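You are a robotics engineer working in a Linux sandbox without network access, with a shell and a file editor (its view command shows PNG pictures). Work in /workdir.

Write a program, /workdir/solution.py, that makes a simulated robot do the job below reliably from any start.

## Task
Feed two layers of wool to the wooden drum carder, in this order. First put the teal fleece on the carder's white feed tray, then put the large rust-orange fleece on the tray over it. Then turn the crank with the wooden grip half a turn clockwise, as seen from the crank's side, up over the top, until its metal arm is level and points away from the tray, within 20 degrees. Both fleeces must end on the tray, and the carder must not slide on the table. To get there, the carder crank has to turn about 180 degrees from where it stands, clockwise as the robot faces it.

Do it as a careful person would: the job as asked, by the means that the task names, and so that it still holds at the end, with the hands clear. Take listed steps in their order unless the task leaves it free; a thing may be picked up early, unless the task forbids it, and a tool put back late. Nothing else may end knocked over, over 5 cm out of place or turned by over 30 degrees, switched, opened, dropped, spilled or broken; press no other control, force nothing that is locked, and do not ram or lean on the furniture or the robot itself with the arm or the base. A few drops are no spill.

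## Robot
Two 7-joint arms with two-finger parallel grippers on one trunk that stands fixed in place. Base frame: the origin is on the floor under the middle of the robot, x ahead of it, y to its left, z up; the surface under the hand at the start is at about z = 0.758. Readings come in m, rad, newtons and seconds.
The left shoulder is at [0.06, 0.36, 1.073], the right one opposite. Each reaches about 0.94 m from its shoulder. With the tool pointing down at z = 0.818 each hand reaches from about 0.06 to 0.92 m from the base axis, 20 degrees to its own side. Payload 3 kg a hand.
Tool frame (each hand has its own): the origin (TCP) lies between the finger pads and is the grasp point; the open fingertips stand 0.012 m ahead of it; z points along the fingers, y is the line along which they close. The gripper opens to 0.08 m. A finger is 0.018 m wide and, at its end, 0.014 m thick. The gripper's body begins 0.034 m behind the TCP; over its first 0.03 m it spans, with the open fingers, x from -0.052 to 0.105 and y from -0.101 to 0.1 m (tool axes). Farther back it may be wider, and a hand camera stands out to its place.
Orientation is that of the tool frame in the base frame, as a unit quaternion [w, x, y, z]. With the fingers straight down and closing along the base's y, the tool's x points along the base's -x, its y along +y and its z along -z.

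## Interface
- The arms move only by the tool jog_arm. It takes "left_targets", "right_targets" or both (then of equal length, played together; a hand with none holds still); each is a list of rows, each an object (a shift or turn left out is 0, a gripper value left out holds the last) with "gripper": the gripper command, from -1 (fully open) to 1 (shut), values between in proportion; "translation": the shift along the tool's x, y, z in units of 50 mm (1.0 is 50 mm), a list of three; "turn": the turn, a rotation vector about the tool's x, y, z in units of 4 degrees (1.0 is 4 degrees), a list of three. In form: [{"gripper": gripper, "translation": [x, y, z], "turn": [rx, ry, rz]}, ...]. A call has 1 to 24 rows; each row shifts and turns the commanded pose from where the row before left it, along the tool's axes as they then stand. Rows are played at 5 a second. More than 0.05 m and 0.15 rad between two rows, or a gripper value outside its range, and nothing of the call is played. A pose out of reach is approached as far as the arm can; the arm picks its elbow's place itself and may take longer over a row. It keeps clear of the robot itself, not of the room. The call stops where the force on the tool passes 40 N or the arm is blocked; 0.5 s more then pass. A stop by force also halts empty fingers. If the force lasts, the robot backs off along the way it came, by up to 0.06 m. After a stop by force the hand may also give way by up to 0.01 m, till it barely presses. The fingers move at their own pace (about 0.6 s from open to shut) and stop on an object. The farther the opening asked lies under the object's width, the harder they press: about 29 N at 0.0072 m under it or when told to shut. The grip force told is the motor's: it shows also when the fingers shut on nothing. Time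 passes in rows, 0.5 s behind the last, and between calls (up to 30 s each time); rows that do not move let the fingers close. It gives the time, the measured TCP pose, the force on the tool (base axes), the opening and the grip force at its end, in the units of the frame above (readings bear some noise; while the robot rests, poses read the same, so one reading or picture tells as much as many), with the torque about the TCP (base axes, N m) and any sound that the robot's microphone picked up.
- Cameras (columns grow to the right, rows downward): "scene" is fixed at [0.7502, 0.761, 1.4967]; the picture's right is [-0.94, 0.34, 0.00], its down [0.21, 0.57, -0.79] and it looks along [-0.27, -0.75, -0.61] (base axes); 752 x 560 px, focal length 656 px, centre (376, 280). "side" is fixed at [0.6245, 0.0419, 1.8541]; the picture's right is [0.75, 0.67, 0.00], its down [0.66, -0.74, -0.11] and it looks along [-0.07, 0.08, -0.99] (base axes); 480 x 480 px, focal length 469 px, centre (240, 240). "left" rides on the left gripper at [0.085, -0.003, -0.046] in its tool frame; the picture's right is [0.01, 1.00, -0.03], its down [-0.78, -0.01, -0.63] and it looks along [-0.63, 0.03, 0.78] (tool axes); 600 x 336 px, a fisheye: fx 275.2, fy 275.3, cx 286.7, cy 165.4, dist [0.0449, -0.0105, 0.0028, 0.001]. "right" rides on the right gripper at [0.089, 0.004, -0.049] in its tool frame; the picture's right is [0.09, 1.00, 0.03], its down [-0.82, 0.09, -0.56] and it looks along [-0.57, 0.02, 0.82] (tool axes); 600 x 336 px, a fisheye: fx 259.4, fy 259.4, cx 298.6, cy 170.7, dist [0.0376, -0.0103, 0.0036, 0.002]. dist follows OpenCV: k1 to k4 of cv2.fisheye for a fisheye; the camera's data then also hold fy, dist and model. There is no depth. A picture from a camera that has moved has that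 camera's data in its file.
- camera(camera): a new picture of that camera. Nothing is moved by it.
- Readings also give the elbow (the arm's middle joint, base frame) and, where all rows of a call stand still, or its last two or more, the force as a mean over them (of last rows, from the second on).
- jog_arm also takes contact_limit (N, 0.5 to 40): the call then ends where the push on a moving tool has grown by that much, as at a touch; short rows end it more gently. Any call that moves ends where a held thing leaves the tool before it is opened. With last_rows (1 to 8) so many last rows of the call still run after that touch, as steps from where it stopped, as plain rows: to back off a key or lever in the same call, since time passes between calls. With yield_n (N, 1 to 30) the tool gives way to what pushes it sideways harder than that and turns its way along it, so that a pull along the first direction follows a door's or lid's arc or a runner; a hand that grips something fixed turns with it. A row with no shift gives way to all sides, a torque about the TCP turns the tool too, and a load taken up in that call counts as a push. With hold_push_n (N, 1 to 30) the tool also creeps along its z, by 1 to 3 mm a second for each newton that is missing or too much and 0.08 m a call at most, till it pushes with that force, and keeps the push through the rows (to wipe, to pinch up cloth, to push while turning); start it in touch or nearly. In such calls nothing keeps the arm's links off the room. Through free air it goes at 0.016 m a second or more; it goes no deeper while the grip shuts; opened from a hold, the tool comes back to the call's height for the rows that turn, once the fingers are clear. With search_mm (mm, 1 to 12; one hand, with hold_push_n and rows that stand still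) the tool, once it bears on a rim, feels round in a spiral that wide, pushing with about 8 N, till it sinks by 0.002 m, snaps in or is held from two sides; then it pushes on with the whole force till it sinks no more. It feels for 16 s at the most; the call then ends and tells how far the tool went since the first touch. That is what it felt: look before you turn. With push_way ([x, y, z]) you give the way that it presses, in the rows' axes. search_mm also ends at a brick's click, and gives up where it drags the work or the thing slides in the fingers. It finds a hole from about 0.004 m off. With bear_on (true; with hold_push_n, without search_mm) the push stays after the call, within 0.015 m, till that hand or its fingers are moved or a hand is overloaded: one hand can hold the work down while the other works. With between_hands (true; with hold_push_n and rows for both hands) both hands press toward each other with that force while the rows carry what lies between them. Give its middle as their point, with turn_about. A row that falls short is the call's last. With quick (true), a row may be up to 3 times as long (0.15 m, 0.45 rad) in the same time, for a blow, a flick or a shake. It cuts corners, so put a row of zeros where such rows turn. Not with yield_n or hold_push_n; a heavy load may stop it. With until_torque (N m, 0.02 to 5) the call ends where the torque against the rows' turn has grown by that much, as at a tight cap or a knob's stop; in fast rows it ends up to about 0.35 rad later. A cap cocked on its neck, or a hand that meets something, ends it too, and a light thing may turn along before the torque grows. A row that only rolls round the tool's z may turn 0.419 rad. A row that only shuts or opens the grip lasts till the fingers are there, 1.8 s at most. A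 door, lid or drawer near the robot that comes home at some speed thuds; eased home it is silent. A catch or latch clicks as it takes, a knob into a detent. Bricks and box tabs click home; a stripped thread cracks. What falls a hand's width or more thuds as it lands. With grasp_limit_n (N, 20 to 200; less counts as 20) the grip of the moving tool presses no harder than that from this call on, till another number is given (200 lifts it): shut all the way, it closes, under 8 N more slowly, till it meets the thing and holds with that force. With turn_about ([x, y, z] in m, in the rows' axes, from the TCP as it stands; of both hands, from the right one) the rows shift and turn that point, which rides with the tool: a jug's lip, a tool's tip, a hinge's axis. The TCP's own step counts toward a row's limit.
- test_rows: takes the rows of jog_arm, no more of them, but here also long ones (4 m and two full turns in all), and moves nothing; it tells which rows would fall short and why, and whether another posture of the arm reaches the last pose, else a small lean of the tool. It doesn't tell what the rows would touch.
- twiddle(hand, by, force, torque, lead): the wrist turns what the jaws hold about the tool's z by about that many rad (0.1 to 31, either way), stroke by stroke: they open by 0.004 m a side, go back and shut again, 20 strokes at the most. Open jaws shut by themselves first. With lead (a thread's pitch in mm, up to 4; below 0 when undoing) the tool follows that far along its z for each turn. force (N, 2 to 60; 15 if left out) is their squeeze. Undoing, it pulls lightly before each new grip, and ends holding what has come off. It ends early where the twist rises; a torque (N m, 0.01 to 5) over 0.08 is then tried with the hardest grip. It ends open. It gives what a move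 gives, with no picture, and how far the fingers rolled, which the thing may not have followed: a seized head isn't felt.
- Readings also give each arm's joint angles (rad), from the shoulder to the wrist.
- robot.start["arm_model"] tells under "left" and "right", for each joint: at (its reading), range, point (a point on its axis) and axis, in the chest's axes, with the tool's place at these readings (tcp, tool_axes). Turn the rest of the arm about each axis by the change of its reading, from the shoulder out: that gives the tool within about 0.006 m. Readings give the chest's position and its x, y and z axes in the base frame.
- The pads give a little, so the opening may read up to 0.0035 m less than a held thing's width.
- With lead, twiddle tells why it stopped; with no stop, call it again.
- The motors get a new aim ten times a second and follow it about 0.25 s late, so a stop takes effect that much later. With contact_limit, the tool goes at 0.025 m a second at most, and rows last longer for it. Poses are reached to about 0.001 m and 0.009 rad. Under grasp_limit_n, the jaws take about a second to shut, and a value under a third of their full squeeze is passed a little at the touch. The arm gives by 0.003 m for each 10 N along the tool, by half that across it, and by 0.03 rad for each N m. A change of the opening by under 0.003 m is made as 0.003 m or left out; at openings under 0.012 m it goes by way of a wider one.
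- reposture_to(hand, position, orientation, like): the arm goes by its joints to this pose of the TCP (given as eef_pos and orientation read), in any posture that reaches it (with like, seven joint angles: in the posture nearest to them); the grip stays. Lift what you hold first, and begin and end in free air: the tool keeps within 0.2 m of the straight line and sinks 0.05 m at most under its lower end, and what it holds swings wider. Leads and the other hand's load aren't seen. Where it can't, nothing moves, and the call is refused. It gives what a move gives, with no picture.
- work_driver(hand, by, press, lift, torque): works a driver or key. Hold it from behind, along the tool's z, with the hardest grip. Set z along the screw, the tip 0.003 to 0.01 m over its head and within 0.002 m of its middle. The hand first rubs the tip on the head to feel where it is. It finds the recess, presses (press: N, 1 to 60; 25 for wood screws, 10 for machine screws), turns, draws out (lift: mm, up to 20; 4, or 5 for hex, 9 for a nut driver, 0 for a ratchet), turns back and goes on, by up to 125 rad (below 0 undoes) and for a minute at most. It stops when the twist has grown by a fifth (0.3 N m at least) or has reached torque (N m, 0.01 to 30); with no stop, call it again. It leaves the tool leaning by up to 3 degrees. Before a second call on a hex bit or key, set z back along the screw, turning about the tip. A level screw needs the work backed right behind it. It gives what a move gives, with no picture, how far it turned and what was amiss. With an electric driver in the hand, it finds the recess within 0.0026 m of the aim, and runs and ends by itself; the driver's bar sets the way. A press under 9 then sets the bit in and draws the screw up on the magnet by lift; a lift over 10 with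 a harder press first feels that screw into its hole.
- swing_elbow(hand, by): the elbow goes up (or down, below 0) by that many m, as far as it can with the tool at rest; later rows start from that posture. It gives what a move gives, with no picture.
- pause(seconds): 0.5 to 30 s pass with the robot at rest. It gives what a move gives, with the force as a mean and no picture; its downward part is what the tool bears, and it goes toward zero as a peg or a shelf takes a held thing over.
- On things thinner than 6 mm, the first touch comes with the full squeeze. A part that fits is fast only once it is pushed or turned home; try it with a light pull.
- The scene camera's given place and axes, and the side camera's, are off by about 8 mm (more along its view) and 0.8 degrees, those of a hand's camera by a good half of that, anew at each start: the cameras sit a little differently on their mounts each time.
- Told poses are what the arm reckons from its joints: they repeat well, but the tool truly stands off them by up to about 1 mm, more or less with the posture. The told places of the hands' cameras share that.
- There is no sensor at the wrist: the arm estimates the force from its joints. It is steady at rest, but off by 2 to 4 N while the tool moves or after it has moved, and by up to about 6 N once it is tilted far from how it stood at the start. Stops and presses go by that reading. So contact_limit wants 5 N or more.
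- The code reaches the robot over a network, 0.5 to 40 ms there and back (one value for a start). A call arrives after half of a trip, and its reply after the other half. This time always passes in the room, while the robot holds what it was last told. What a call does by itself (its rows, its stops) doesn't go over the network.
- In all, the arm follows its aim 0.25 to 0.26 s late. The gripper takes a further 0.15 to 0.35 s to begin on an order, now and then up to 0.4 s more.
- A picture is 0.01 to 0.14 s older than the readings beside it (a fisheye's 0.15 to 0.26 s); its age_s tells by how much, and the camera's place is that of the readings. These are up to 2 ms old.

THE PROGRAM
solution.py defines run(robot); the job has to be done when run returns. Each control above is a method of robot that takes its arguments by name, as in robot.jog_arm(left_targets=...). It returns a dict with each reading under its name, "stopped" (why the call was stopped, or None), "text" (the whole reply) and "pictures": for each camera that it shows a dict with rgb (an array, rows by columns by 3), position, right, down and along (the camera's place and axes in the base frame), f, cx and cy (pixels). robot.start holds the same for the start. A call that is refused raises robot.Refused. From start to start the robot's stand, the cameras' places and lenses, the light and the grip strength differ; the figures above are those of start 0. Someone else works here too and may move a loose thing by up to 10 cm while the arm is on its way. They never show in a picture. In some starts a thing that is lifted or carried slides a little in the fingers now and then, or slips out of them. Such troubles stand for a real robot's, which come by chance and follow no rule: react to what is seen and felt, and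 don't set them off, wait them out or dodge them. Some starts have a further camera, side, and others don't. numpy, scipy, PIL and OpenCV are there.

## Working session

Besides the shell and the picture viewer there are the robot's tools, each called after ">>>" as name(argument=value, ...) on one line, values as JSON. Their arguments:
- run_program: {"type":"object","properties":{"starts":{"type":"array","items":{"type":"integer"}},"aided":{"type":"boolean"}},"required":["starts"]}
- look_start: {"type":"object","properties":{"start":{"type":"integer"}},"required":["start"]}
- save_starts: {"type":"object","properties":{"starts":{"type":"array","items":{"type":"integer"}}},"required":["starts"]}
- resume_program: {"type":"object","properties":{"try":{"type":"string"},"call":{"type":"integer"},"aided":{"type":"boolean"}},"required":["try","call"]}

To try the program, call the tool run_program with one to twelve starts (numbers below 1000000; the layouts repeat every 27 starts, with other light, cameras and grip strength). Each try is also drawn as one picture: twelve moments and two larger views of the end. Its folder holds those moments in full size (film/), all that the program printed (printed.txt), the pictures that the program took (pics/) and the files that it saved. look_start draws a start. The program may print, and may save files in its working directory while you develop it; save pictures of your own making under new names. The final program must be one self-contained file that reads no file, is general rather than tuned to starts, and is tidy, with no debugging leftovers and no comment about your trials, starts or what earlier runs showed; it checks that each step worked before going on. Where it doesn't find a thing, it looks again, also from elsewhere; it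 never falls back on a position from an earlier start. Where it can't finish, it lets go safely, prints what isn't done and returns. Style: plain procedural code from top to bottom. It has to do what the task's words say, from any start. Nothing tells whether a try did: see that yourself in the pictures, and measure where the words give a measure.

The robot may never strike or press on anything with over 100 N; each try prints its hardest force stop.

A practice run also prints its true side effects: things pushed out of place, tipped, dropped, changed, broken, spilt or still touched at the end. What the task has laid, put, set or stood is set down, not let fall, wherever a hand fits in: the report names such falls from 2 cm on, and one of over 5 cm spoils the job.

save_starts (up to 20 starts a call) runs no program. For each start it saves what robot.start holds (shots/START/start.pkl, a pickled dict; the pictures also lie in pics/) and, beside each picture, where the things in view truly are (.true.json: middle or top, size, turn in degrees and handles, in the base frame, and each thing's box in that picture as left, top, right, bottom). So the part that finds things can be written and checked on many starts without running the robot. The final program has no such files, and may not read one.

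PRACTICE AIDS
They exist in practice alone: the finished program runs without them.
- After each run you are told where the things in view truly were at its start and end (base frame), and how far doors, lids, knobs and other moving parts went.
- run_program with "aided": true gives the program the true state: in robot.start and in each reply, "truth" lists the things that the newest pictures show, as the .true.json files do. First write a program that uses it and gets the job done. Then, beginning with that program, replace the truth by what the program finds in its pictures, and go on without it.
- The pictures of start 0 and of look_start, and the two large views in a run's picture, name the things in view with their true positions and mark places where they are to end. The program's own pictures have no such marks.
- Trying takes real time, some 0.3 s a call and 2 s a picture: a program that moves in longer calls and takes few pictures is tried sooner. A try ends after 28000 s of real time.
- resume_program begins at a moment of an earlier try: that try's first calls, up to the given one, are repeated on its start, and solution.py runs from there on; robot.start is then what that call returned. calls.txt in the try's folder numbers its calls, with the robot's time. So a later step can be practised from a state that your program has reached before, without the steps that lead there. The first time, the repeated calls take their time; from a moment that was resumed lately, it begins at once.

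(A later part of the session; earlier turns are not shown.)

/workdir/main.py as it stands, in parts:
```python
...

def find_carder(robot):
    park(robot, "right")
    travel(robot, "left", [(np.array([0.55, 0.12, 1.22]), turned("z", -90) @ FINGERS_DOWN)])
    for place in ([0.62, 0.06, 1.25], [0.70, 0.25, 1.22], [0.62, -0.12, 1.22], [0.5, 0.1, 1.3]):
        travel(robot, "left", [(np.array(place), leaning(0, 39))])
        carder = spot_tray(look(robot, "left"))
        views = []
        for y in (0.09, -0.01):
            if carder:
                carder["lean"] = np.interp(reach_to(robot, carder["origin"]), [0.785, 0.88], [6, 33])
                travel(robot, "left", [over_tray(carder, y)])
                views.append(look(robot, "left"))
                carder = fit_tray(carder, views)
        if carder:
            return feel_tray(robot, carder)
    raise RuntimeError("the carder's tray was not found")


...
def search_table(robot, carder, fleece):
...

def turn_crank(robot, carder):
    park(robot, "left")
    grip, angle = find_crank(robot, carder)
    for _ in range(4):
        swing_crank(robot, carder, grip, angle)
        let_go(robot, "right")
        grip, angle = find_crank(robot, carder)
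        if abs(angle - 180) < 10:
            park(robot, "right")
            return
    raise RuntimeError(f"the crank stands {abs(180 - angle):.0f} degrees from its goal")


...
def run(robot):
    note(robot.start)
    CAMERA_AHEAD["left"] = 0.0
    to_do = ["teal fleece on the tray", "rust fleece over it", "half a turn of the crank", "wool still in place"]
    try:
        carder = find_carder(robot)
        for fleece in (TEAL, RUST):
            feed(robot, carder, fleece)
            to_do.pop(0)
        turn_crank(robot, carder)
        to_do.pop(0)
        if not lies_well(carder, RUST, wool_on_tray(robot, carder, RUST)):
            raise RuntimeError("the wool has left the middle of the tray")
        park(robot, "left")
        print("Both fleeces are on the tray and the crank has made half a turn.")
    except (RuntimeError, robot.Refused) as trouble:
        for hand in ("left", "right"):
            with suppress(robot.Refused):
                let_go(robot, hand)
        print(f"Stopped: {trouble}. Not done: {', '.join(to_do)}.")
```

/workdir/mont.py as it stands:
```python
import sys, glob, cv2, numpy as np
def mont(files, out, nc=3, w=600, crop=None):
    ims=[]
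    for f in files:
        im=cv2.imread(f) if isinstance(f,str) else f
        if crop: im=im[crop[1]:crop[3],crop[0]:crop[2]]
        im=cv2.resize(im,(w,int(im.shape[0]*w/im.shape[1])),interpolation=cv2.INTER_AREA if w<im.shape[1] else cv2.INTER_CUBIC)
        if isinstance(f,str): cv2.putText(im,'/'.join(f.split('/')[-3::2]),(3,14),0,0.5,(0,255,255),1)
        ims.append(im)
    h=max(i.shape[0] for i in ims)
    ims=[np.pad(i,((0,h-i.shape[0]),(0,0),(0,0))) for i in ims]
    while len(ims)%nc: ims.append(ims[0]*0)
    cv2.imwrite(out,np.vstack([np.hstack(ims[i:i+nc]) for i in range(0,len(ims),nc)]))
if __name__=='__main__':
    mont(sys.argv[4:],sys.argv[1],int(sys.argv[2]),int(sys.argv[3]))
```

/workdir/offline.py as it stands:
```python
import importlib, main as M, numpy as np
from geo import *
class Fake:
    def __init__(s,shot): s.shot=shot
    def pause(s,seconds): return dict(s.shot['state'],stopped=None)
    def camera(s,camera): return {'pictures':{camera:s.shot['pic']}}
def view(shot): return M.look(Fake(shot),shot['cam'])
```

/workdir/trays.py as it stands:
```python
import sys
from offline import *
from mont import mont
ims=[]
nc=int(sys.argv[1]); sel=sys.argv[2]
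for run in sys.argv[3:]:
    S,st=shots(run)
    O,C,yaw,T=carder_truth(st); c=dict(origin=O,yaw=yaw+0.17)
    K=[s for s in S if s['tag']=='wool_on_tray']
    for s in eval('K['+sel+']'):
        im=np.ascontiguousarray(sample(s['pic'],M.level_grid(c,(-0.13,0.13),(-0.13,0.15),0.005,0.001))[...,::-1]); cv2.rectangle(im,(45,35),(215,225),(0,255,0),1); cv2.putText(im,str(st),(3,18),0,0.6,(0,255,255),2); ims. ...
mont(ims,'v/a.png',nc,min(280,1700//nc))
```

```bash
cd /workdir && python3 trays.py 8 0:6 runs/015_start{3,8,9,5,15,16} && sed -n '/finding the fleeces/,/the crank$/p' main.py
```

```text
# ---------------------------------------------------------------- finding the fleeces

def describe(carder, cells, cell):
    """Middle, heading, length and area of a patch of wool; the heading makes it fit the tray's width."""
    middle, (width, length), angle = cv2.minAreaRect(within(carder, cells)[:, :2].astype(np.float32))
    angle, odd = (angle + 45) % 90 - 45, (angle + 45) // 90 % 2
    if odd:
        width, length = length, width
    if width > max(length, 2 * TRAY_HALF_WIDTH) + 0.025:
        angle, width, length = angle + 90, length, width
    return {"middle": np.r_[at(carder, *middle, 0)[:2], cells[0, 2]], "yaw": carder["yaw"] + angle,
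            "length": length, "width": width, "area": len(cells) * cell ** 2, "cells": cells}


def wool_on_table(carder, view, fleece):
    """The patch of a fleece's wool that a view shows on the table, or None."""
    cell = 0.003
    for box in CARDER_BOXES:
        view = blank_out(view, at(carder, *box_corners(box).T))
    points = level_grid(carder, (-0.66, 0.15), (-0.48, 0.48), 0.005 - TRAY_OVER_TABLE, cell)
    colour, seen = sample(view, points)
    wool = seen & has_hue(colour, carder["table_colour"], fleece["hue"])
    tinge = colour - carder["table_colour"]
    bare = seen & (np.ptp(tinge, axis=-1) < 0.15)
    lighter = tinge - (np.median(tinge[bare]) if bare.any() else 0)
    for patch in patches(wool, 7):
        if fleece is RUST:
            if np.median(lighter[patch][:, 0]) < -0.2:
                continue  # the wooden floor, in the shade beyond the table's edge
            cream_edge = (seen & (lighter[..., 0] > 0.2) & (lighter[..., 0] - lighter[..., 2] > 0.03)
                          & (ndimage.distance_transform_edt(~patch) * cell < 0.025))
            patch = patches(patch | cream_edge, 7)[0]
        found = describe(carder, points[patch], cell)
        if found["area"] > fleece["area"] and max(found["length"], found["width"]) < 0.35:
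            return found
    return None


def wool_on_tray(robot, carder, fleece):
    """Look at the tray; the patch of a fleece's wool on it, or None."""
    cell = 0.002
    nearest = -0.092 if fleece is RUST else -0.17  # rust wool can't be told from the wooden wall
    travel(robot, "left", [over_tray(carder)])
    points = level_grid(carder, (nearest, 0.093), (-0.09, 0.091), 0.005, cell)
    colour, seen = sample(look(robot, "left"), points)
    found = patches(seen & has_hue(colour, carder["table_colour"], fleece["hue"]), 7)
    if found and found[0].sum() * cell ** 2 > fleece["area"] / 4:
        return describe(carder, points[found[0]], cell)
    return None


def lies_well(carder, fleece, wool):
    """Whether a patch on the tray is large and central enough to be the whole fleece."""
    if not wool or wool["area"] < fleece["area"]:
        return False
    x, y, _ = within(carder, wool["cells"].mean(0))
    return abs(x) < 0.025 and abs(y) < 0.035


def search_table(robot, carder, fleece):
    for x, y in ((-0.32, 0.0), (-0.25, 0.25), (-0.25, -0.2), (-0.05, 0.25), (-0.18, 0.0)):
        travel(robot, "left", [(at(carder, x, y, 0.28), leaning(carder["yaw"], 20))])
        found = wool_on_table(carder, look(robot, "left"), fleece)
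        if found:
            return found
    raise RuntimeError(f"the {fleece['name']} fleece was not found")


# ---------------------------------------------------------------- handling the fleeces

def holds_wool():
    return 0.0012 < READINGS["left_gripper_width"] < 0.025


def pinch_up(robot, surface):
    """Set the open fingertips on the wool and gather a fold of it; tell whether they hold one."""
    if not touch_down(robot, "left", surface) or pose("left")[0][2] > surface + FINGERTIP + 0.02:
        return False
    set_fingers(robot, "left", SHUT, 6, hold_push_n=5, push_way=(-UP @ pose("left")[1]).tolist())
    return holds_wool()


def pinch_pose(robot, carder, wool):
    """Where and how to pinch a fleece on the table. A long one is taken nearer to its outer end."""
    place = wool["middle"] + turned("z", wool["yaw"])[:, 1] * np.clip((wool["length"] - 0.195) / 2, 0.003, 0.04)
    x, y, z = within(carder, place)
    obstacle = -0.25 if y < -0.07 else -0.13  # x of the crank's grip, or of the carder's side
    if x > obstacle - 0.115:  # lean the hand back from it, so that the camera stays clear
        choices = [(at(carder, min(x, obstacle - room), y, z), leaning(carder["yaw"], lean))
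                   for room, lean in ((0.075, 35), (0.095, 20), (0.115, 0))]
    else:  # wool hangs straight if the hand leans here as it will over the tray
        choices = [(place, leaning(wool["yaw"], lean)) for lean in np.arange(carder["lean"], -21, -5)]
    for place, axes in choices:
        way = [(place + height * UP, axes) for height in (0.17, 0.0, 0.25)]
        if in_reach(robot, way + [(at(carder, -0.1, 0, 0.2), leaning(carder["yaw"], carder["lean"]))]):
            return place, axes
    raise RuntimeError("a fleece lies out of reach")


def pinch_on_table(robot, carder, fleece):
    """Pinch a fleece on the table, following it if it is moved; tell whether the fingers hold it."""
    wool = search_table(robot, carder, fleece)
    for attempt in range(5):
        lean = np.interp(reach_to(robot, wool["middle"]), [0.25, 0.45], [2, 15])
        travel(robot, "left", [(wool["middle"] + [0.05, 0, 0.25], leaning(carder["yaw"], lean))])
        before, wool = wool, wool_on_table(carder, look(robot, "left"), fleece)
        if not wool:
            return False
        if np.linalg.norm(wool["middle"] - before["middle"]) > 0.025:
            continue
        place, axes = pinch_pose(robot, carder, wool)
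        travel(robot, "left", [(place + 0.17 * UP, axes), (place + 0.05 * UP, axes)])
        view = look(robot, "left")
        close = wool_on_table(carder, view, fleece)
        expected = wool["cells"][sample(view, wool["cells"][None])[1][0]]
        if close and np.linalg.norm(close["cells"].mean(0) - expected.mean(0)) < 0.015 + 0.005 * attempt:
            return pinch_up(robot, carder["origin"][2] - TRAY_OVER_TABLE)
        shift(robot, "left", 0.12 * UP, 0.04)
    return False


def pinch_on_carder(robot, carder, fleece, wool):
    """Pinch wool that lies on the tray or hangs over its near wall; tell whether the fingers hold it."""
    cells = within(carder, wool["cells"])
    x, y, _ = cells.mean(0) + [0, 0.03 if fleece is RUST else 0, 0]
    if cells[:, 0].max() - fleece["width"] / 2 < -0.07:
        place = at(carder, NEAR_WALL_X, y, WALL_HEIGHT - y * np.tan(np.radians(WALL_SLOPE)))
        axes = leaning(carder["yaw"], carder["lean"], WALL_SLOPE)
    else:
        place = at(carder, np.clip(x, -0.025, 0.04), np.clip(y, CLEAR_OF_ROLLER, 0.05), 0)
        axes = leaning(carder["yaw"], max(carder["lean"], 15))
    travel(robot, "left", [(place + 0.12 * UP, axes), (place + 0.06 * UP, axes)])
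    return pinch_up(robot, place[2])


def carry(robot, carder, stations, step, **options):
    """Take the wool through (x, y, z, roll) stations in the carder's frame; tell whether it came along."""
    poses = [(at(carder, x, y, z), leaning(carder["yaw"], carder["lean"], roll)) for x, y, z, roll in stations]
    move(robot, "left", poses, step, **options)
    return holds_wool() and np.linalg.norm(pose("left")[0] - poses[-1][0]) < 0.02


def lay_flat(robot, carder):
    """Set a short fleece down till the fingertips feel the tray, and spread it by opening them."""
    if not carry(robot, carder, [(0, CLEAR_OF_ROLLER, 0.06, 0)], 0.015):
        return False
    if not touch_down(robot, "left", carder["origin"][2]) or not holds_wool():
        return False
    shift(robot, "left", 0.003 * UP)
    set_fingers(robot, "left", OPEN)
    return True


def lay_along(robot, carder):
    """Set a long fleece's hanging end down before the roller and pay it out toward the open end."""
    laid = (carry(robot, carder, [(0, -0.045, 0.16, 15)], 0.02)
            and carry(robot, carder, [(0, -0.043, 0.138, 15), (0, 0.005, 0.095, 10), (0, 0.036, 0.06, 5)], 0.008)
            and carry(robot, carder, [(0, 0.046, 0.031, 0)], 0.005, contact_limit=7))
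    if laid:
        set_fingers(robot, "left", AJAR)
    return laid


def bring_to_tray(robot, carder, fleece):
    """Lift the pinched wool over the side wall and onto the tray; tell whether it was set down there."""
    x, _, z = within(carder, pose("left")[0])
    height = WALL_HEIGHT + fleece["hang"] + 0.01
    if shift(robot, "left", (height - max(z, -0.03)) * UP, 0.03) or not holds_wool():
        return False
    way = [(max(x, -0.25), CLEAR_OF_ROLLER, height, 0), (0, CLEAR_OF_ROLLER, height, 8)]
    if not carry(robot, carder, way, 0.03):
        return False
    return lay_along(robot, carder) if fleece is RUST else lay_flat(robot, carder)


def let_go(robot, hand):
    """Set down any wool that a hand still holds, and raise the hand open above the carder."""
    if hand == "right":
        set_fingers(robot, hand, OPEN)
    elif holds_wool():
        touch_down(robot, hand, NOMINAL_TABLE)
        set_fingers(robot, hand, AJAR)
    shift(robot, hand, max(NOMINAL_TABLE + 0.29 - pose(hand)[0][2], 0) * UP)
    set_fingers(robot, hand, OPEN)


def feed(robot, carder, fleece):
    """Put a fleece on the tray and see that it lies there. One that fell or lies askew is taken again."""
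    on_tray = None
    for _ in range(6):
        held = pinch_on_carder(robot, carder, fleece, on_tray) if on_tray else pinch_on_table(robot, carder, fleece)
        laid = held and bring_to_tray(robot, carder, fleece)
        let_go(robot, "left")
        on_tray = wool_on_tray(robot, carder, fleece)
        if laid and lies_well(carder, fleece, on_tray):
            return
    if not lies_well(carder, fleece, on_tray):
        raise RuntimeError(f"the {fleece['name']} fleece could not be laid on the tray")


# ---------------------------------------------------------------- the crank
```

View /workdir/v/a.png

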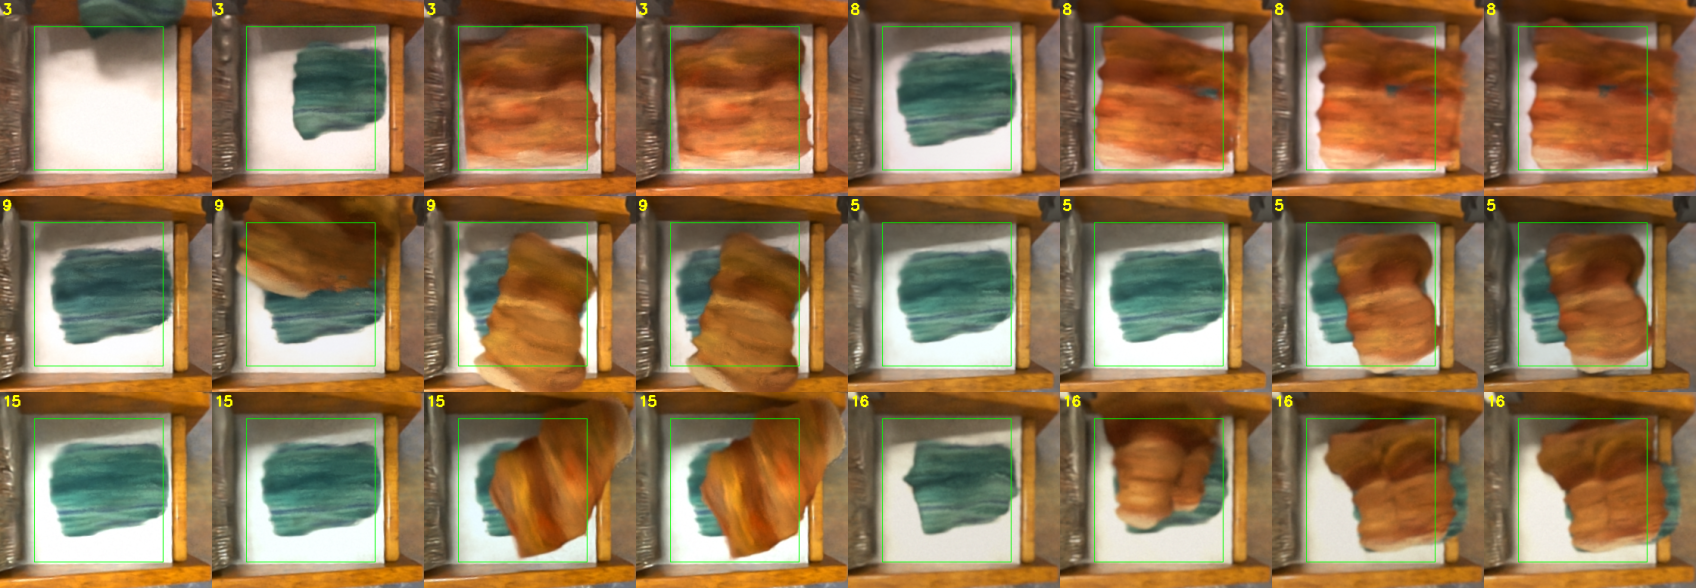

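```bash
cd /workdir && python3 - <<'EOF'
s=open('main.py').read()
def rep(a,b):
    global s
    assert s.count(a)==1,a
    s=s.replace(a,b)
rep('"wool still in place"','"last look at the wool"')
rep('''"""Middle, heading, length and area of a patch''','''"""Middle, heading, size and cells of a patch''')
rep('''def search_table(robot, carder, fleece):
''','''def search_table(robot, carder, fleece):
    """Look over the table from one place after another till the fleece is seen."""
''')
rep('''def find_carder(robot):
''','''def find_carder(robot):
    """The carder's frame, with the table's colour and the lean that the left hand needs to reach the tray."""
''')
rep('''def turn_crank(robot, carder):
''','''def turn_crank(robot, carder):
    """Turn the crank till it is seen to point away from the tray with the hand off it."""
''')
open('main.py','w').write(s)
EOF
cp main.py solution.py; python3 -m pyflakes solution.py; awk 'length>118' solution.py; python3 -c "import solution"; grep -n "open(\|truth\|pickle" solution.py
```

```text
python3.13: No module named pyflakes
```

>>> run_program(starts=[100,101,102,103,104,105,106,107,108,109,110,111])

```text
start 100: the program ran to its end; ended at 162 s after 110 calls; force stops 0; side effects: none; picture: runs/016_start100/film.png
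truly, at the start (base frame, m): teal wool fleece middle [0.391, -0.056, 0.757], its own corners [[0.314, 0.011, 0.757], [0.344, -0.146, 0.757], [0.467, -0.123, 0.757], [0.437, 0.035, 0.757]], 100% lying open; carder feed tray top [0.772, 0.125, 0.853], turned -83.0 degrees; rust and gold wool fleece middle [0.359, 0.213, 0.757], its own corners [[0.252, 0.33, 0.757], [0.282, 0.074, 0.757], [0.467, 0.095, 0.757], [0.437, 0.351, 0.757]], 100% lying open; carder crank middle [0.663, -0.149, 0.89], turned to -130.0 degrees (shut 0.0, open 360.0); wooden crank grip middle [0.6, -0.097, 0.89], turned to -0.0 degrees (shut 0.0, open 360.0); small carding roller middle [0.828, 0.001, 0.9], turned to 34.9 degrees (shut 0.0, open 360.0)
truly, at the end (base frame, m): teal wool fleece middle [0.768, 0.133, 0.857], its own corners [[0.698, 0.207, 0.856], [0.718, 0.049, 0.856], [0.841, 0.065, 0.856], [0.809, 0.163, 0.856]], 93% lying open; carder feed tray top [0.772, 0.125, 0.853], turned -83.0 degrees; rust and gold wool fleece middle [0.77, 0.142, 0.868], its own corners [[0.743, 0.144, 0.861], [0.694, 0.043, 0.856], [0.875, 0.076, 0.856], [0.86, 0.128, 0.856]], 59% lying open; carder crank middle [0.669, -0.2, 0.889], turned to 51.0 degrees (shut 0.0, open 360.0); plum wool fleece middle [0.762, 0.471, 0.757], its own corners [[0.697, 0.549, 0.757], [0.702, 0.389, 0.757], [0.827, 0.393, 0.757], [0.822, 0.553, 0.757]], 100% lying open
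truly, parts that move: carder crank turns from 0 (shut) to 360 (open) degrees: -130 at the start, -130 to 51 on the way, 51 at the end; wooden crank grip turns from 0 (shut) to 360 (open) degrees: -0 at the start, -179.6 to 1.1 on the way, -179.6 at the end; small carding roller turns from 0 (shut) to 360 (open) degrees: 34.9 at the start, -13.7 to 34.9 on the way, -13.7 at the end; carding drum turns from 0 (shut) to 360 (open) degrees: -130 at the start, -130 to 51 on the way, 51 at the end; idler pulley turns from 0 (shut) to 360 (open) degrees: 124.7 at the start, -48.9 to 124.7 on the way, -48.9 at the end
Both fleeces are on the tray and the crank has made half a turn.

start 101: the program ran to its end; ended at 156 s after 110 calls; force stops 0; side effects: none; picture: runs/016_start101/film.png
truly, at the start (base frame, m): teal wool fleece middle [0.348, -0.095, 0.76], its own corners [[0.278, -0.022, 0.76], [0.293, -0.181, 0.76], [0.418, -0.169, 0.76], [0.403, -0.01, 0.76]], 100% lying open; carder feed tray top [0.745, 0.05, 0.856], turned -89.0 degrees; rust and gold wool fleece middle [0.341, 0.175, 0.76], its own corners [[0.245, 0.301, 0.76], [0.252, 0.043, 0.76], [0.438, 0.048, 0.76], [0.431, 0.306, 0.76]], 100% lying open; carder crank middle [0.611, -0.213, 0.892], turned to -130.0 degrees (shut 0.0, open 360.0); carding drum middle [0.753, -0.234, 0.892], turned to -130.0 degrees (shut 0.0, open 360.0); wooden crank grip middle [0.553, -0.155, 0.892], turned to -0.0 degrees (shut 0.0, open 360.0); small carding roller middle [0.789, -0.079, 0.903], turned to 34.9 degrees (shut 0.0, open 360.0); drum carder middle [0.758, -0.095, 0.875], turned -89.0 degrees; idler pulley middle [0.894, -0.326, 0.892], turned to 124.7 degrees (shut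 0.0, open 360.0)
truly, at the end (base frame, m): teal wool fleece middle [0.739, 0.063, 0.859], its own corners [[0.667, 0.134, 0.858], [0.687, -0.024, 0.858], [0.811, -0.008, 0.858], [0.79, 0.15, 0.859]], 100% lying open; carder feed tray top [0.745, 0.05, 0.856], turned -89.0 degrees; rust and gold wool fleece middle [0.742, 0.068, 0.873], its own corners [[0.682, 0.103, 0.864], [0.66, -0.039, 0.858], [0.843, -0.02, 0.858], [0.832, 0.077, 0.858]], 65% lying open; carder crank middle [0.613, -0.265, 0.892], turned to 50.8 degrees (shut 0.0, open 360.0); wooden crank grip middle [0.557, -0.325, 0.891], turned to -180.1 degrees (shut 0.0, open 360.0); plum wool fleece middle [0.766, 0.395, 0.76], its own corners [[0.709, 0.479, 0.76], [0.699, 0.319, 0.76], [0.824, 0.311, 0.76], [0.833, 0.471, 0.76]], 100% lying open
truly, parts that move: carder crank turns from 0 (shut) to 360 (open) degrees: -130 at the start, -130 to 50.8 on the way, 50.8 at the end; carding drum turns from 0 (shut) to 360 (open) degrees: -130 at the start, -130 to 50.8 on the way, 50.8 at the end; wooden crank grip turns from 0 (shut) to 360 (open) degrees: -0 at the start, -180.1 to 0.1 on the way, -180.1 at the end; small carding roller turns from 0 (shut) to 360 (open) degrees: 34.9 at the start, -13.6 to 34.9 on the way, -13.6 at the end; idler pulley turns from 0 (shut) to 360 (open) degrees: 124.7 at the start, -48.7 to 124.7 on the way, -48.7 at the end
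Both fleeces are on the tray and the crank has made half a turn.

start 102: the program ran to its end; ended at 157 s after 110 calls; force stops 0; side effects: none; picture: runs/016_start102/film.png
truly, at the start (base frame, m): teal wool fleece middle [0.368, -0.08, 0.758], its own corners [[0.295, -0.009, 0.758], [0.317, -0.168, 0.758], [0.44, -0.151, 0.758], [0.418, 0.008, 0.758]], 100% lying open; carder feed tray top [0.757, 0.082, 0.854], turned -86.0 degrees; rust and gold wool fleece middle [0.349, 0.189, 0.758], its own corners [[0.248, 0.312, 0.758], [0.265, 0.054, 0.758], [0.451, 0.067, 0.758], [0.433, 0.324, 0.758]], 100% lying open; carder crank middle [0.636, -0.186, 0.891], turned to -130.0 degrees (shut 0.0, open 360.0); wooden crank grip middle [0.575, -0.131, 0.891], turned to -0.0 degrees (shut 0.0, open 360.0); small carding roller middle [0.808, -0.045, 0.901], turned to 34.9 degrees (shut 0.0, open 360.0); drum carder middle [0.777, -0.062, 0.873], turned -86.0 degrees; carding drum middle [0.778, -0.201, 0.89], turned to -130.0 degrees (shut 0.0, open 360.0)
truly, at the end (base frame, m): teal wool fleece middle [0.754, 0.1, 0.857], its own corners [[0.682, 0.171, 0.857], [0.703, 0.013, 0.857], [0.826, 0.029, 0.857], [0.805, 0.186, 0.857]], 100% lying open; carder feed tray top [0.757, 0.082, 0.854], turned -86.0 degrees; rust and gold wool fleece middle [0.756, 0.103, 0.869], its own corners [[0.668, 0.077, 0.857], [0.673, 0.003, 0.857], [0.857, 0.022, 0.857], [0.85, 0.094, 0.857]], 63% lying open; carder crank middle [0.639, -0.238, 0.89], turned to 50.8 degrees (shut 0.0, open 360.0); plum wool fleece middle [0.764, 0.428, 0.758], its own corners [[0.703, 0.509, 0.758], [0.7, 0.35, 0.758], [0.825, 0.347, 0.758], [0.828, 0.507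, 0.758]], 100% lying open; doffer pin middle [0.692, -0.642, 0.765], turned -10.0 degrees
truly, parts that move: carder crank turns from 0 (shut) to 360 (open) degrees: -130 at the start, -130 to 50.9 on the way, 50.8 at the end; wooden crank grip turns from 0 (shut) to 360 (open) degrees: -0 at the start, -180 to 0.5 on the way, -179.9 at the end; small carding roller turns from 0 (shut) to 360 (open) degrees: 34.9 at the start, -13.6 to 34.9 on the way, -13.6 at the end; carding drum turns from 0 (shut) to 360 (open) degrees: -130 at the start, -130 to 50.9 on the way, 50.8 at the end; belt tension pulley turns from 0 (shut) to 360 (open) degrees: 185.2 at the start, -72.4 to 185.2 on the way, -72.3 at the end; idler pulley turns from 0 (shut) to 360 (open) degrees: 124.7 at the start, -48.8 to 124.7 on the way, -48.7 at the end
Both fleeces are on the tray and the crank has made half a turn.

start 103: the program ran to its end; ended at 156 s after 109 calls; force stops 0; side effects: none; picture: runs/016_start103/film.png
truly, at the start (base frame, m): teal wool fleece middle [0.367, -0.095, 0.768], its own corners [[0.297, -0.022, 0.768], [0.312, -0.181, 0.768], [0.437, -0.169, 0.768], [0.421, -0.01, 0.768]], 100% lying open; carder feed tray top [0.763, 0.05, 0.864], turned -88.0 degrees; rust and gold wool fleece middle [0.36, 0.175, 0.768], its own corners [[0.263, 0.301, 0.768], [0.27, 0.043, 0.768], [0.456, 0.048, 0.768], [0.449, 0.306, 0.768]], 100% lying open; carder crank middle [0.63, -0.212, 0.9], turned to -130.0 degrees (shut 0.0, open 360.0); wooden crank grip middle [0.572, -0.155, 0.9], turned to -0.0 degrees (shut 0.0, open 360.0); small carding roller middle [0.808, -0.078, 0.911], turned to 34.9 degrees (shut 0.0, open 360.0)
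truly, at the end (base frame, m): teal wool fleece middle [0.761, 0.063, 0.867], its own corners [[0.688, 0.134, 0.866], [0.709, -0.024, 0.866], [0.832, -0.008, 0.866], [0.812, 0.15, 0.867]], 100% lying open; carder feed tray top [0.763, 0.05, 0.864], turned -88.0 degrees; rust and gold wool fleece middle [0.762, 0.07, 0.879], its own corners [[0.67, 0.064, 0.87], [0.667, -0.018, 0.867], [0.853, -0.024, 0.868], [0.852, 0.047, 0.867]], 62% lying open; carder crank middle [0.632, -0.264, 0.9], turned to 49.9 degrees (shut 0.0, open 360.0); doffer pin middle [0.672, -0.667, 0.775], turned -11.0 degrees; wooden crank grip middle [0.576, -0.325, 0.901], turned to -178.3 degrees (shut 0.0, open 360.0)
truly, parts that move: carder crank turns from 0 (shut) to 360 (open) degrees: -130 at the start, -130.1 to 49.9 on the way, 49.9 at the end; wooden crank grip turns from 0 (shut) to 360 (open) degrees: -0 at the start, -178.3 to 0.7 on the way, -178.3 at the end; small carding roller turns from 0 (shut) to 360 (open) degrees: 34.9 at the start, -13.4 to 34.9 on the way, -13.4 at the end; carding drum turns from 0 (shut) to 360 (open) degrees: -130 at the start, -130.1 to 49.9 on the way, 49.9 at the end; idler pulley turns from 0 (shut) to 360 (open) degrees: 124.7 at the start, -47.9 to 124.7 on the way, -47.9 at the end
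Both fleeces are on the tray and the crank has made half a turn.

start 104: the program ran to its end; ended at 162 s after 110 calls; force stops 0; side effects: none; picture: runs/016_start104/film.png
truly, at the start (base frame, m): teal wool fleece middle [0.351, -0.097, 0.765], its own corners [[0.282, -0.022, 0.765], [0.295, -0.182, 0.765], [0.42, -0.172, 0.765], [0.407, -0.012, 0.765]], 100% lying open; carder feed tray top [0.75, 0.042, 0.861], turned -89.0 degrees; rust and gold wool fleece middle [0.348, 0.173, 0.765], its own corners [[0.254, 0.301, 0.765], [0.257, 0.043, 0.765], [0.443, 0.045, 0.765], [0.44, 0.303, 0.765]], 100% lying open; carder crank middle [0.612, -0.218, 0.898], turned to -130.0 degrees (shut 0.0, open 360.0); wooden crank grip middle [0.555, -0.16, 0.898], turned to -0.0 degrees (shut 0.0, open 360.0); small carding roller middle [0.792, -0.087, 0.908], turned to 34.9 degrees (shut 0.0, open 360.0); carding drum middle [0.753, -0.242, 0.897], turned to -130.0 degrees (shut 0.0, open 360.0); drum carder middle [0.761, -0.103, 0.88], turned -89.0 degrees; plum wool fleece middle [0.776, 0.387, 0.765], its own corners [[0.72, 0.472, 0.765], [0.708, 0.312, 0.765], [0.832, 0.303, 0.765], [0.845, 0.462, 0.765]], 100% lying open
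truly, at the end (base frame, m): teal wool fleece middle [0.74, 0.056, 0.864], its own corners [[0.666, 0.125, 0.864], [0.693, -0.032, 0.864], [0.815, -0.012, 0.864], [0.788, 0.145, 0.864]], 100% lying open; carder feed tray top [0.75, 0.042, 0.861], turned -89.0 degrees; rust and gold wool fleece middle [0.746, 0.053, 0.874], its own corners [[0.718, 0.053, 0.869], [0.658, -0.037, 0.864], [0.843, -0.028, 0.864], [0.838, 0.032, 0.864]], 60% lying open; carder crank middle [0.613, -0.27, 0.897], turned to 50.9 degrees (shut 0.0, open 360.0); wooden crank grip middle [0.557, -0.33, 0.896], turned to -178.7 degrees (shut 0.0, open 360.0); doffer pin middle [0.662, -0.665, 0.772], turned -1.0 degrees; plum wool fleece middle [0.776, 0.387, 0.765], its own corners [[0.72, 0.472, 0.765], [0.708, 0.312, 0.765], [0.832, 0.303, 0.765], [0.845, 0.462, 0.765]], 100% lying open
truly, parts that move: carder crank turns from 0 (shut) to 360 (open) degrees: -130 at the start, -130.1 to 50.9 on the way, 50.9 at the end; wooden crank grip turns from 0 (shut) to 360 (open) degrees: -0 at the start, -178.7 to 1.8 on the way, -178.7 at the end; small carding roller turns from 0 (shut) to 360 (open) degrees: 34.9 at the start, -13.7 to 34.9 on the way, -13.7 at the end; carding drum turns from 0 (shut) to 360 (open) degrees: -130 at the start, -130.1 to 50.9 on the way, 50.9 at the end; idler pulley turns from 0 (shut) to 360 (open) degrees: 124.7 at the start, -48.9 to 124.8 on the way, -48.9 at the end
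Both fleeces are on the tray and the crank has made half a turn.

start 105: the program ran to its end; ended at 162 s after 110 calls; force stops 0; side effects: none; picture: runs/016_start105/film.png
truly, at the start (base frame, m): teal wool fleece middle [0.367, -0.052, 0.767], its own corners [[0.294, 0.019, 0.767], [0.316, -0.14, 0.767], [0.439, -0.123, 0.767], [0.418, 0.035, 0.767]], 100% lying open; carder feed tray top [0.758, 0.108, 0.863], turned -86.0 degrees; rust and gold wool fleece middle [0.35, 0.217, 0.767], its own corners [[0.249, 0.34, 0.767], [0.265, 0.083, 0.767], [0.451, 0.094, 0.767], [0.435, 0.352, 0.767]], 100% lying open; carder crank middle [0.634, -0.16, 0.899], turned to -130.0 degrees (shut 0.0, open 360.0); wooden crank grip middle [0.574, -0.104, 0.899], turned to -0.0 degrees (shut 0.0, open 360.0); carding drum middle [0.776, -0.176, 0.898], turned to -130.0 degrees (shut 0.0, open 360.0); small carding roller middle [0.807, -0.019, 0.91], turned to 34.9 degrees (shut 0.0, open 360.0); drum carder middle [0.777, -0.037, 0.882], turned -86.0 degrees; white packing brush middle [0.69, -0.437, 0.793], turned -10.0 degrees; idler pulley middle [0.921, -0.262, 0.899], turned to 124.7 degrees (shut 0.0, open 360.0)
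truly, at the end (base frame, m): teal wool fleece middle [0.755, 0.125, 0.865], its own corners [[0.68, 0.194, 0.865], [0.706, 0.037, 0.865], [0.829, 0.056, 0.865], [0.803, 0.214, 0.866]], 100% lying open; carder feed tray top [0.758, 0.108, 0.863], turned -86.0 degrees; rust and gold wool fleece middle [0.753, 0.126, 0.879], its own corners [[0.711, 0.173, 0.871], [0.67, 0.02, 0.865], [0.854, 0.038, 0.865], [0.845, 0.132, 0.865]], 65% lying open; carder crank middle [0.638, -0.211, 0.899], turned to 50.8 degrees (shut 0.0, open 360.0); plum wool fleece middle [0.766, 0.454, 0.767], its own corners [[0.705, 0.535, 0.767], [0.702, 0.375, 0.767], [0.826, 0.372, 0.767], [0.83, 0.532, 0.767]], 100% lying open; doffer pin middle [0.679, -0.593, 0.773], turned -20.0 degrees
truly, parts that move: carder crank turns from 0 (shut) to 360 (open) degrees: -130 at the start, -130 to 50.8 on the way, 50.8 at the end; wooden crank grip turns from 0 (shut) to 360 (open) degrees: -0 at the start, -177.1 to 3.3 on the way, -177.1 at the end; carding drum turns from 0 (shut) to 360 (open) degrees: -130 at the start, -130 to 50.8 on the way, 50.8 at the end; small carding roller turns from 0 (shut) to 360 (open) degrees: 34.9 at the start, -13.6 to 34.9 on the way, -13.6 at the end; idler pulley turns from 0 (shut) to 360 (open) degrees: 124.7 at the start, -48.7 to 124.7 on the way, -48.7 at the end
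Both fleeces are on the tray and the crank has made half a turn.

start 106: the program ran to its end; ended at 125 s after 93 calls; force stops 0; side effects: none; picture: runs/016_start106/film.png
truly, at the start (base frame, m): teal wool fleece middle [0.352, -0.092, 0.757], its own corners [[0.282, -0.019, 0.757], [0.299, -0.178, 0.757], [0.423, -0.165, 0.757], [0.406, -0.005, 0.757]], 100% lying open; carder feed tray top [0.747, 0.058, 0.853], turned -88.0 degrees; rust and gold wool fleece middle [0.343, 0.178, 0.757], its own corners [[0.245, 0.304, 0.757], [0.254, 0.046, 0.757], [0.44, 0.053, 0.757], [0.431, 0.311, 0.757]], 100% lying open; carder crank middle [0.617, -0.206, 0.89], turned to -130.0 degrees (shut 0.0, open 360.0); wooden crank grip middle [0.558, -0.149, 0.89], turned to -0.0 degrees (shut 0.0, open 360.0); small carding roller middle [0.793, -0.071, 0.9], turned to 34.9 degrees (shut 0.0, open 360.0); carding drum middle [0.758, -0.226, 0.889], turned to -130.0 degrees (shut 0.0, open 360.0); drum carder middle [0.762, -0.087, 0.872], turned -88.0 degrees; white packing brush middle [0.705, -0.49, 0.783], turned 18.0 degrees; idler pulley middle [0.901, -0.316, 0.89], turned to 124.7 degrees (shut 0.0, open 360.0)
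truly, at the end (base frame, m): teal wool fleece middle [0.74, 0.083, 0.859], its own corners [[0.669, 0.146, 0.856], [0.683, 0.041, 0.856], [0.796, 0.078, 0.856], [0.779, 0.119, 0.856]], 78% lying open; carder feed tray top [0.747, 0.058, 0.853], turned -88.0 degrees; rust and gold wool fleece middle [0.744, 0.057, 0.867], its own corners [[0.654, 0.026, 0.856], [0.659, -0.03, 0.856], [0.84, -0.017, 0.856], [0.832, 0.024, 0.856]], 58% lying open; carder crank middle [0.617, -0.206, 0.89], turned to -130.0 degrees (shut 0.0, open 360.0); wooden crank grip middle [0.558, -0.149, 0.89], turned to -0.0 degrees (shut 0.0, open 360.0); carding drum middle [0.758, -0.226, 0.889], turned to -130.0 degrees (shut 0.0, open 360.0); small carding roller middle [0.793, -0.071, 0.9], turned to 34.9 degrees (shut 0.0, open 360.0); drum carder middle [0.762, -0.087, 0.872], turned -88.0 degrees; idler pulley middle [0.901, -0.316, 0.89], turned to 124.7 degrees (shut 0.0, open 360.0)
truly, parts that move: carder crank turns from 0 (shut) to 360 (open) degrees: -130 at the start, -130 to -130 on the way, -130 at the end; wooden crank grip turns from 0 (shut) to 360 (open) degrees: -0 at the start, -0 to -0 on the way, -0 at the end; small carding roller turns from 0 (shut) to 360 (open) degrees: 34.9 at the start, 34.9 to 34.9 on the way, 34.9 at the end; carding drum turns from 0 (shut) to 360 (open) degrees: -130 at the start, -130 to -130 on the way, -130 at the end; idler pulley turns from 0 (shut) to 360 (open) degrees: 124.7 at the start, 124.7 to 124.7 on the way, 124.7 at the end
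Stopped: the crank's grip was not found. Not done: half a turn of the crank, last look at the wool.

start 107: the program ran to its end; ended at 155 s after 110 calls; force stops 0; side effects: none; picture: runs/016_start107/film.png
truly, at the start (base frame, m): teal wool fleece middle [0.367, -0.059, 0.767], its own corners [[0.295, 0.012, 0.767], [0.315, -0.147, 0.767], [0.439, -0.131, 0.767], [0.419, 0.028, 0.767]], 100% lying open; carder feed tray top [0.759, 0.097, 0.863], turned -87.0 degrees; rust and gold wool fleece middle [0.352, 0.21, 0.767], its own corners [[0.252, 0.334, 0.767], [0.266, 0.076, 0.767], [0.452, 0.086, 0.767], [0.438, 0.344, 0.767]], 100% lying open; carder crank middle [0.633, -0.169, 0.9], turned to -130.0 degrees (shut 0.0, open 360.0); wooden crank grip middle [0.573, -0.113, 0.9], turned to -0.0 degrees (shut 0.0, open 360.0); small carding roller middle [0.807, -0.03, 0.91], turned to 34.9 degrees (shut 0.0, open 360.0); drum carder middle [0.777, -0.047, 0.882], turned -87.0 degrees; carding drum middle [0.775, -0.186, 0.899], turned to -130.0 degrees (shut 0.0, open 360.0)
truly, at the end (base frame, m): teal wool fleece middle [0.754, 0.066, 0.869], its own corners [[0.686, 0.039, 0.866], [0.706, 0.01, 0.866], [0.828, 0.034, 0.866], [0.809, 0.041, 0.866]], 60% lying open; carder feed tray top [0.759, 0.097, 0.863], turned -87.0 degrees; rust and gold wool fleece middle [0.764, 0.089, 0.883], its own corners [[0.712, 0.077, 0.887], [0.669, 0.009, 0.866], [0.854, 0.014, 0.866], [0.852, 0.068, 0.866]], 52% lying open; carder crank middle [0.636, -0.221, 0.9], turned to 49.9 degrees (shut 0.0, open 360.0); plum wool fleece middle [0.77, 0.443, 0.767], its own corners [[0.71, 0.525, 0.767], [0.705, 0.366, 0.767], [0.83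, 0.361, 0.767], [0.835, 0.521, 0.767]], 100% lying open; doffer pin middle [0.679, -0.639, 0.773], turned 23.0 degrees
truly, parts that move: carder crank turns from 0 (shut) to 360 (open) degrees: -130 at the start, -130.3 to 49.9 on the way, 49.9 at the end; wooden crank grip turns from 0 (shut) to 360 (open) degrees: -0 at the start, -176.3 to 3.5 on the way, -176.3 at the end; small carding roller turns from 0 (shut) to 360 (open) degrees: 34.9 at the start, -13.4 to 35 on the way, -13.4 at the end; carding drum turns from 0 (shut) to 360 (open) degrees: -130 at the start, -130.3 to 49.9 on the way, 49.9 at the end; idler pulley turns from 0 (shut) to 360 (open) degrees: 124.7 at the start, -47.9 to 125 on the way, -47.9 at the end
Both fleeces are on the tray and the crank has made half a turn.

start 108: the program ran to its end; ended at 160 s after 110 calls; force stops 0; side effects: none; picture: runs/016_start108/film.png
truly, at the start (base frame, m): teal wool fleece middle [0.439, 0.047, 0.761], its own corners [[0.363, 0.115, 0.761], [0.391, -0.043, 0.761], [0.514, -0.02, 0.761], [0.486, 0.137, 0.761]], 100% lying open; carder feed tray top [0.822, 0.225, 0.856], turned -84.0 degrees; rust and gold wool fleece middle [0.409, 0.316, 0.761], its own corners [[0.303, 0.434, 0.761], [0.331, 0.177, 0.761], [0.516, 0.197, 0.761], [0.488, 0.454, 0.761]], 100% lying open; carder crank middle [0.711, -0.048, 0.893], turned to -130.0 degrees (shut 0.0, open 360.0); wooden crank grip middle [0.648, 0.005, 0.893], turned to -0.0 degrees (shut 0.0, open 360.0); carding drum middle [0.853, -0.058, 0.892], turned to -130.0 degrees (shut 0.0, open 360.0)
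truly, at the end (base frame, m): teal wool fleece middle [0.821, 0.231, 0.862], its own corners [[0.751, 0.232, 0.859], [0.771, 0.164, 0.859], [0.894, 0.184, 0.859], [0.875, 0.221, 0.858]], 68% lying open; carder feed tray top [0.822, 0.225, 0.856], turned -84.0 degrees; rust and gold wool fleece middle [0.827, 0.221, 0.878], its own corners [[0.777, 0.216, 0.868], [0.747, 0.128, 0.859], [0.926, 0.163, 0.859], [0.855, 0.22, 0.87]], 52% lying open; carder crank middle [0.716, -0.099, 0.893], turned to 50.8 degrees (shut 0.0, open 360.0)
truly, parts that move: carder crank turns from 0 (shut) to 360 (open) degrees: -130 at the start, -130 to 50.8 on the way, 50.8 at the end; wooden crank grip turns from 0 (shut) to 360 (open) degrees: -0 at the start, -176.2 to 4.3 on the way, -176.2 at the end; carding drum turns from 0 (shut) to 360 (open) degrees: -130 at the start, -130 to 50.8 on the way, 50.8 at the end; small carding roller turns from 0 (shut) to 360 (open) degrees: 34.9 at the start, -13.6 to 34.9 on the way, -13.6 at the end; belt tension pulley turns from 0 (shut) to 360 (open) degrees: 185.2 at the start, -72.3 to 185.2 on the way, -72.3 at the end; idler pulley turns from 0 (shut) to 360 (open) degrees: 124.7 at the start, -48.7 to 124.7 on the way, -48.7 at the end
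Both fleeces are on the tray and the crank has made half a turn.

start 109: the program ran to its end; ended at 153 s after 110 calls; force stops 0; side effects: none; picture: runs/016_start109/film.png
truly, at the start (base frame, m): teal wool fleece middle [0.401, -0.085, 0.755], its own corners [[0.325, -0.018, 0.755], [0.354, -0.175, 0.755], [0.477, -0.152, 0.755], [0.448, 0.005, 0.755]], 100% lying open; carder feed tray top [0.783, 0.094, 0.851], turned -84.0 degrees; rust and gold wool fleece middle [0.371, 0.183, 0.755], its own corners [[0.264, 0.301, 0.755], [0.293, 0.044, 0.755], [0.478, 0.065, 0.755], [0.449, 0.322, 0.755]], 100% lying open; carder crank middle [0.674, -0.179, 0.887], turned to -130.0 degrees (shut 0.0, open 360.0); wooden crank grip middle [0.611, -0.127, 0.887], turned to -0.0 degrees (shut 0.0, open 360.0); carding drum middle [0.816, -0.188, 0.886], turned to -130.0 degrees (shut 0.0, open 360.0); small carding roller middle [0.839, -0.03, 0.898], turned to 34.9 degrees (shut 0.0, open 360.0); drum carder middle [0.81, -0.049, 0.87], turned -84.0 degrees
truly, at the end (base frame, m): teal wool fleece middle [0.777, 0.113, 0.854], its own corners [[0.7, 0.179, 0.853], [0.732, 0.023, 0.853], [0.853, 0.046, 0.853], [0.823, 0.203, 0.854]], 100% lying open; carder feed tray top [0.783, 0.094, 0.851], turned -84.0 degrees; rust and gold wool fleece middle [0.779, 0.115, 0.866], its own corners [[0.685, 0.095, 0.853], [0.7, 0.012, 0.853], [0.883, 0.037, 0.853], [0.868, 0.106, 0.854]], 63% lying open; carder crank middle [0.679, -0.23, 0.887], turned to 50.6 degrees (shut 0.0, open 360.0)
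truly, parts that move: carder crank turns from 0 (shut) to 360 (open) degrees: -130 at the start, -130 to 51 on the way, 50.6 at the end; wooden crank grip turns from 0 (shut) to 360 (open) degrees: -0 at the start, -180.1 to 0.3 on the way, -179.6 at the end; carding drum turns from 0 (shut) to 360 (open) degrees: -130 at the start, -130 to 51 on the way, 50.6 at the end; small carding roller turns from 0 (shut) to 360 (open) degrees: 34.9 at the start, -13.7 to 34.9 on the way, -13.6 at the end; idler pulley turns from 0 (shut) to 360 (open) degrees: 124.7 at the start, -48.9 to 124.7 on the way, -48.5 at the end
Both fleeces are on the tray and the crank has made half a turn.

start 110: the program ran to its end; ended at 164 s after 110 calls; force stops 0; side effects: none; picture: runs/016_start110/film.png
truly, at the start (base frame, m): teal wool fleece middle [0.441, -0.062, 0.758], its own corners [[0.38, 0.019, 0.758], [0.378, -0.141, 0.758], [0.503, -0.143, 0.758], [0.505, 0.017, 0.758]], 100% lying open; carder feed tray top [0.851, 0.038, 0.854], turned -95.0 degrees; rust and gold wool fleece middle [0.464, 0.207, 0.758], its own corners [[0.383, 0.343, 0.758], [0.361, 0.086, 0.758], [0.546, 0.07, 0.758], [0.568, 0.328, 0.758]], 100% lying open; carder crank middle [0.69, -0.208, 0.89], turned to -130.0 degrees (shut 0.0, open 360.0); wooden crank grip middle [0.639, -0.144, 0.89], turned to -0.0 degrees (shut 0.0, open 360.0); carding drum middle [0.828, -0.245, 0.89], turned to -130.0 degrees (shut 0.0, open 360.0); small carding roller middle [0.882, -0.094, 0.901], turned to 34.9 degrees (shut 0.0, open 360.0); white packing brush middle [0.732, -0.486, 0.784], turned -14.0 degrees
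truly, at the end (base frame, m): teal wool fleece middle [0.849, 0.054, 0.857], its own corners [[0.784, 0.131, 0.857], [0.789, -0.028, 0.856], [0.913, -0.024, 0.857], [0.908, 0.135, 0.857]], 100% lying open; carder feed tray top [0.852, 0.038, 0.854], turned -95.0 degrees; rust and gold wool fleece middle [0.85, 0.065, 0.868], its own corners [[0.806, 0.08, 0.862], [0.763, -0.032, 0.857], [0.944, -0.022, 0.857], [0.942, 0.061, 0.857]], 63% lying open; carder crank middle [0.686, -0.259, 0.89], turned to 51.3 degrees (shut 0.0, open 360.0)
truly, parts that move: carder crank turns from 0 (shut) to 360 (open) degrees: -130 at the start, -130 to 51.3 on the way, 51.3 at the end; wooden crank grip turns from 0 (shut) to 360 (open) degrees: -0 at the start, -178.2 to 2.5 on the way, -178.2 at the end; carding drum turns from 0 (shut) to 360 (open) degrees: -130 at the start, -130 to 51.3 on the way, 51.3 at the end; small carding roller turns from 0 (shut) to 360 (open) degrees: 34.9 at the start, -13.8 to 34.9 on the way, -13.8 at the end; idler pulley turns from 0 (shut) to 360 (open) degrees: 124.7 at the start, -49.2 to 124.7 on the way, -49.2 at the end
Both fleeces are on the tray and the crank has made half a turn.

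start 111: the program ran to its end; ended at 159 s after 110 calls; force stops 0; side effects: none; picture: runs/016_start111/film.png
truly, at the start (base frame, m): teal wool fleece middle [0.375, -0.085, 0.756], its own corners [[0.299, -0.017, 0.756], [0.327, -0.175, 0.756], [0.45, -0.153, 0.756], [0.422, 0.005, 0.756]], 100% lying open; carder feed tray top [0.758, 0.092, 0.851], turned -84.0 degrees; rust and gold wool fleece middle [0.346, 0.183, 0.756], its own corners [[0.24, 0.302, 0.756], [0.268, 0.045, 0.756], [0.452, 0.065, 0.756], [0.425, 0.322, 0.756]], 100% lying open; carder crank middle [0.647, -0.181, 0.888], turned to -130.0 degrees (shut 0.0, open 360.0); wooden crank grip middle [0.584, -0.128, 0.888], turned to -0.0 degrees (shut 0.0, open 360.0); carding drum middle [0.789, -0.191, 0.887], turned to -130.0 degrees (shut 0.0, open 360.0); idler pulley middle [0.938, -0.27, 0.888], turned to 124.7 degrees (shut 0.0, open 360.0); small carding roller middle [0.813, -0.033, 0.899], turned to 34.9 degrees (shut 0.0, open 360.0); white packing brush middle [0.734, -0.49, 0.779], turned -27.0 degrees; drum carder middle [0.784, -0.052, 0.871], turned -84.0 degrees
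truly, at the end (base frame, m): teal wool fleece middle [0.751, 0.105, 0.854], its own corners [[0.677, 0.174, 0.854], [0.704, 0.016, 0.854], [0.826, 0.037, 0.854], [0.799, 0.194, 0.855]], 100% lying open; carder feed tray top [0.758, 0.092, 0.851], turned -84.0 degrees; rust and gold wool fleece middle [0.757, 0.114, 0.867], its own corners [[0.659, 0.105, 0.854], [0.68, 0.008, 0.857], [0.863, 0.032, 0.854], [0.841, 0.103, 0.855]], 65% lying open; carder crank middle [0.652, -0.232, 0.888], turned to 50.8 degrees (shut 0.0, open 360.0); plum wool fleece middle [0.752, 0.438, 0.756], its own corners [[0.688, 0.517, 0.756], [0.691, 0.357, 0.756], [0.816, 0.359, 0.756], [0.813, 0.519, 0.756]], 100% lying open
truly, parts that move: carder crank turns from 0 (shut) to 360 (open) degrees: -130 at the start, -131 to 50.8 on the way, 50.8 at the end; wooden crank grip turns from 0 (shut) to 360 (open) degrees: -0 at the start, -175.9 to 5.8 on the way, -175.8 at the end; carding drum turns from 0 (shut) to 360 (open) degrees: -130 at the start, -131 to 50.8 on the way, 50.8 at the end; idler pulley turns from 0 (shut) to 360 (open) degrees: 124.7 at the start, -48.7 to 125.7 on the way, -48.7 at the end; small carding roller turns from 0 (shut) to 360 (open) degrees: 34.9 at the start, -13.6 to 35.2 on the way, -13.6 at the end
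Both fleeces are on the tray and the crank has made half a turn.
```

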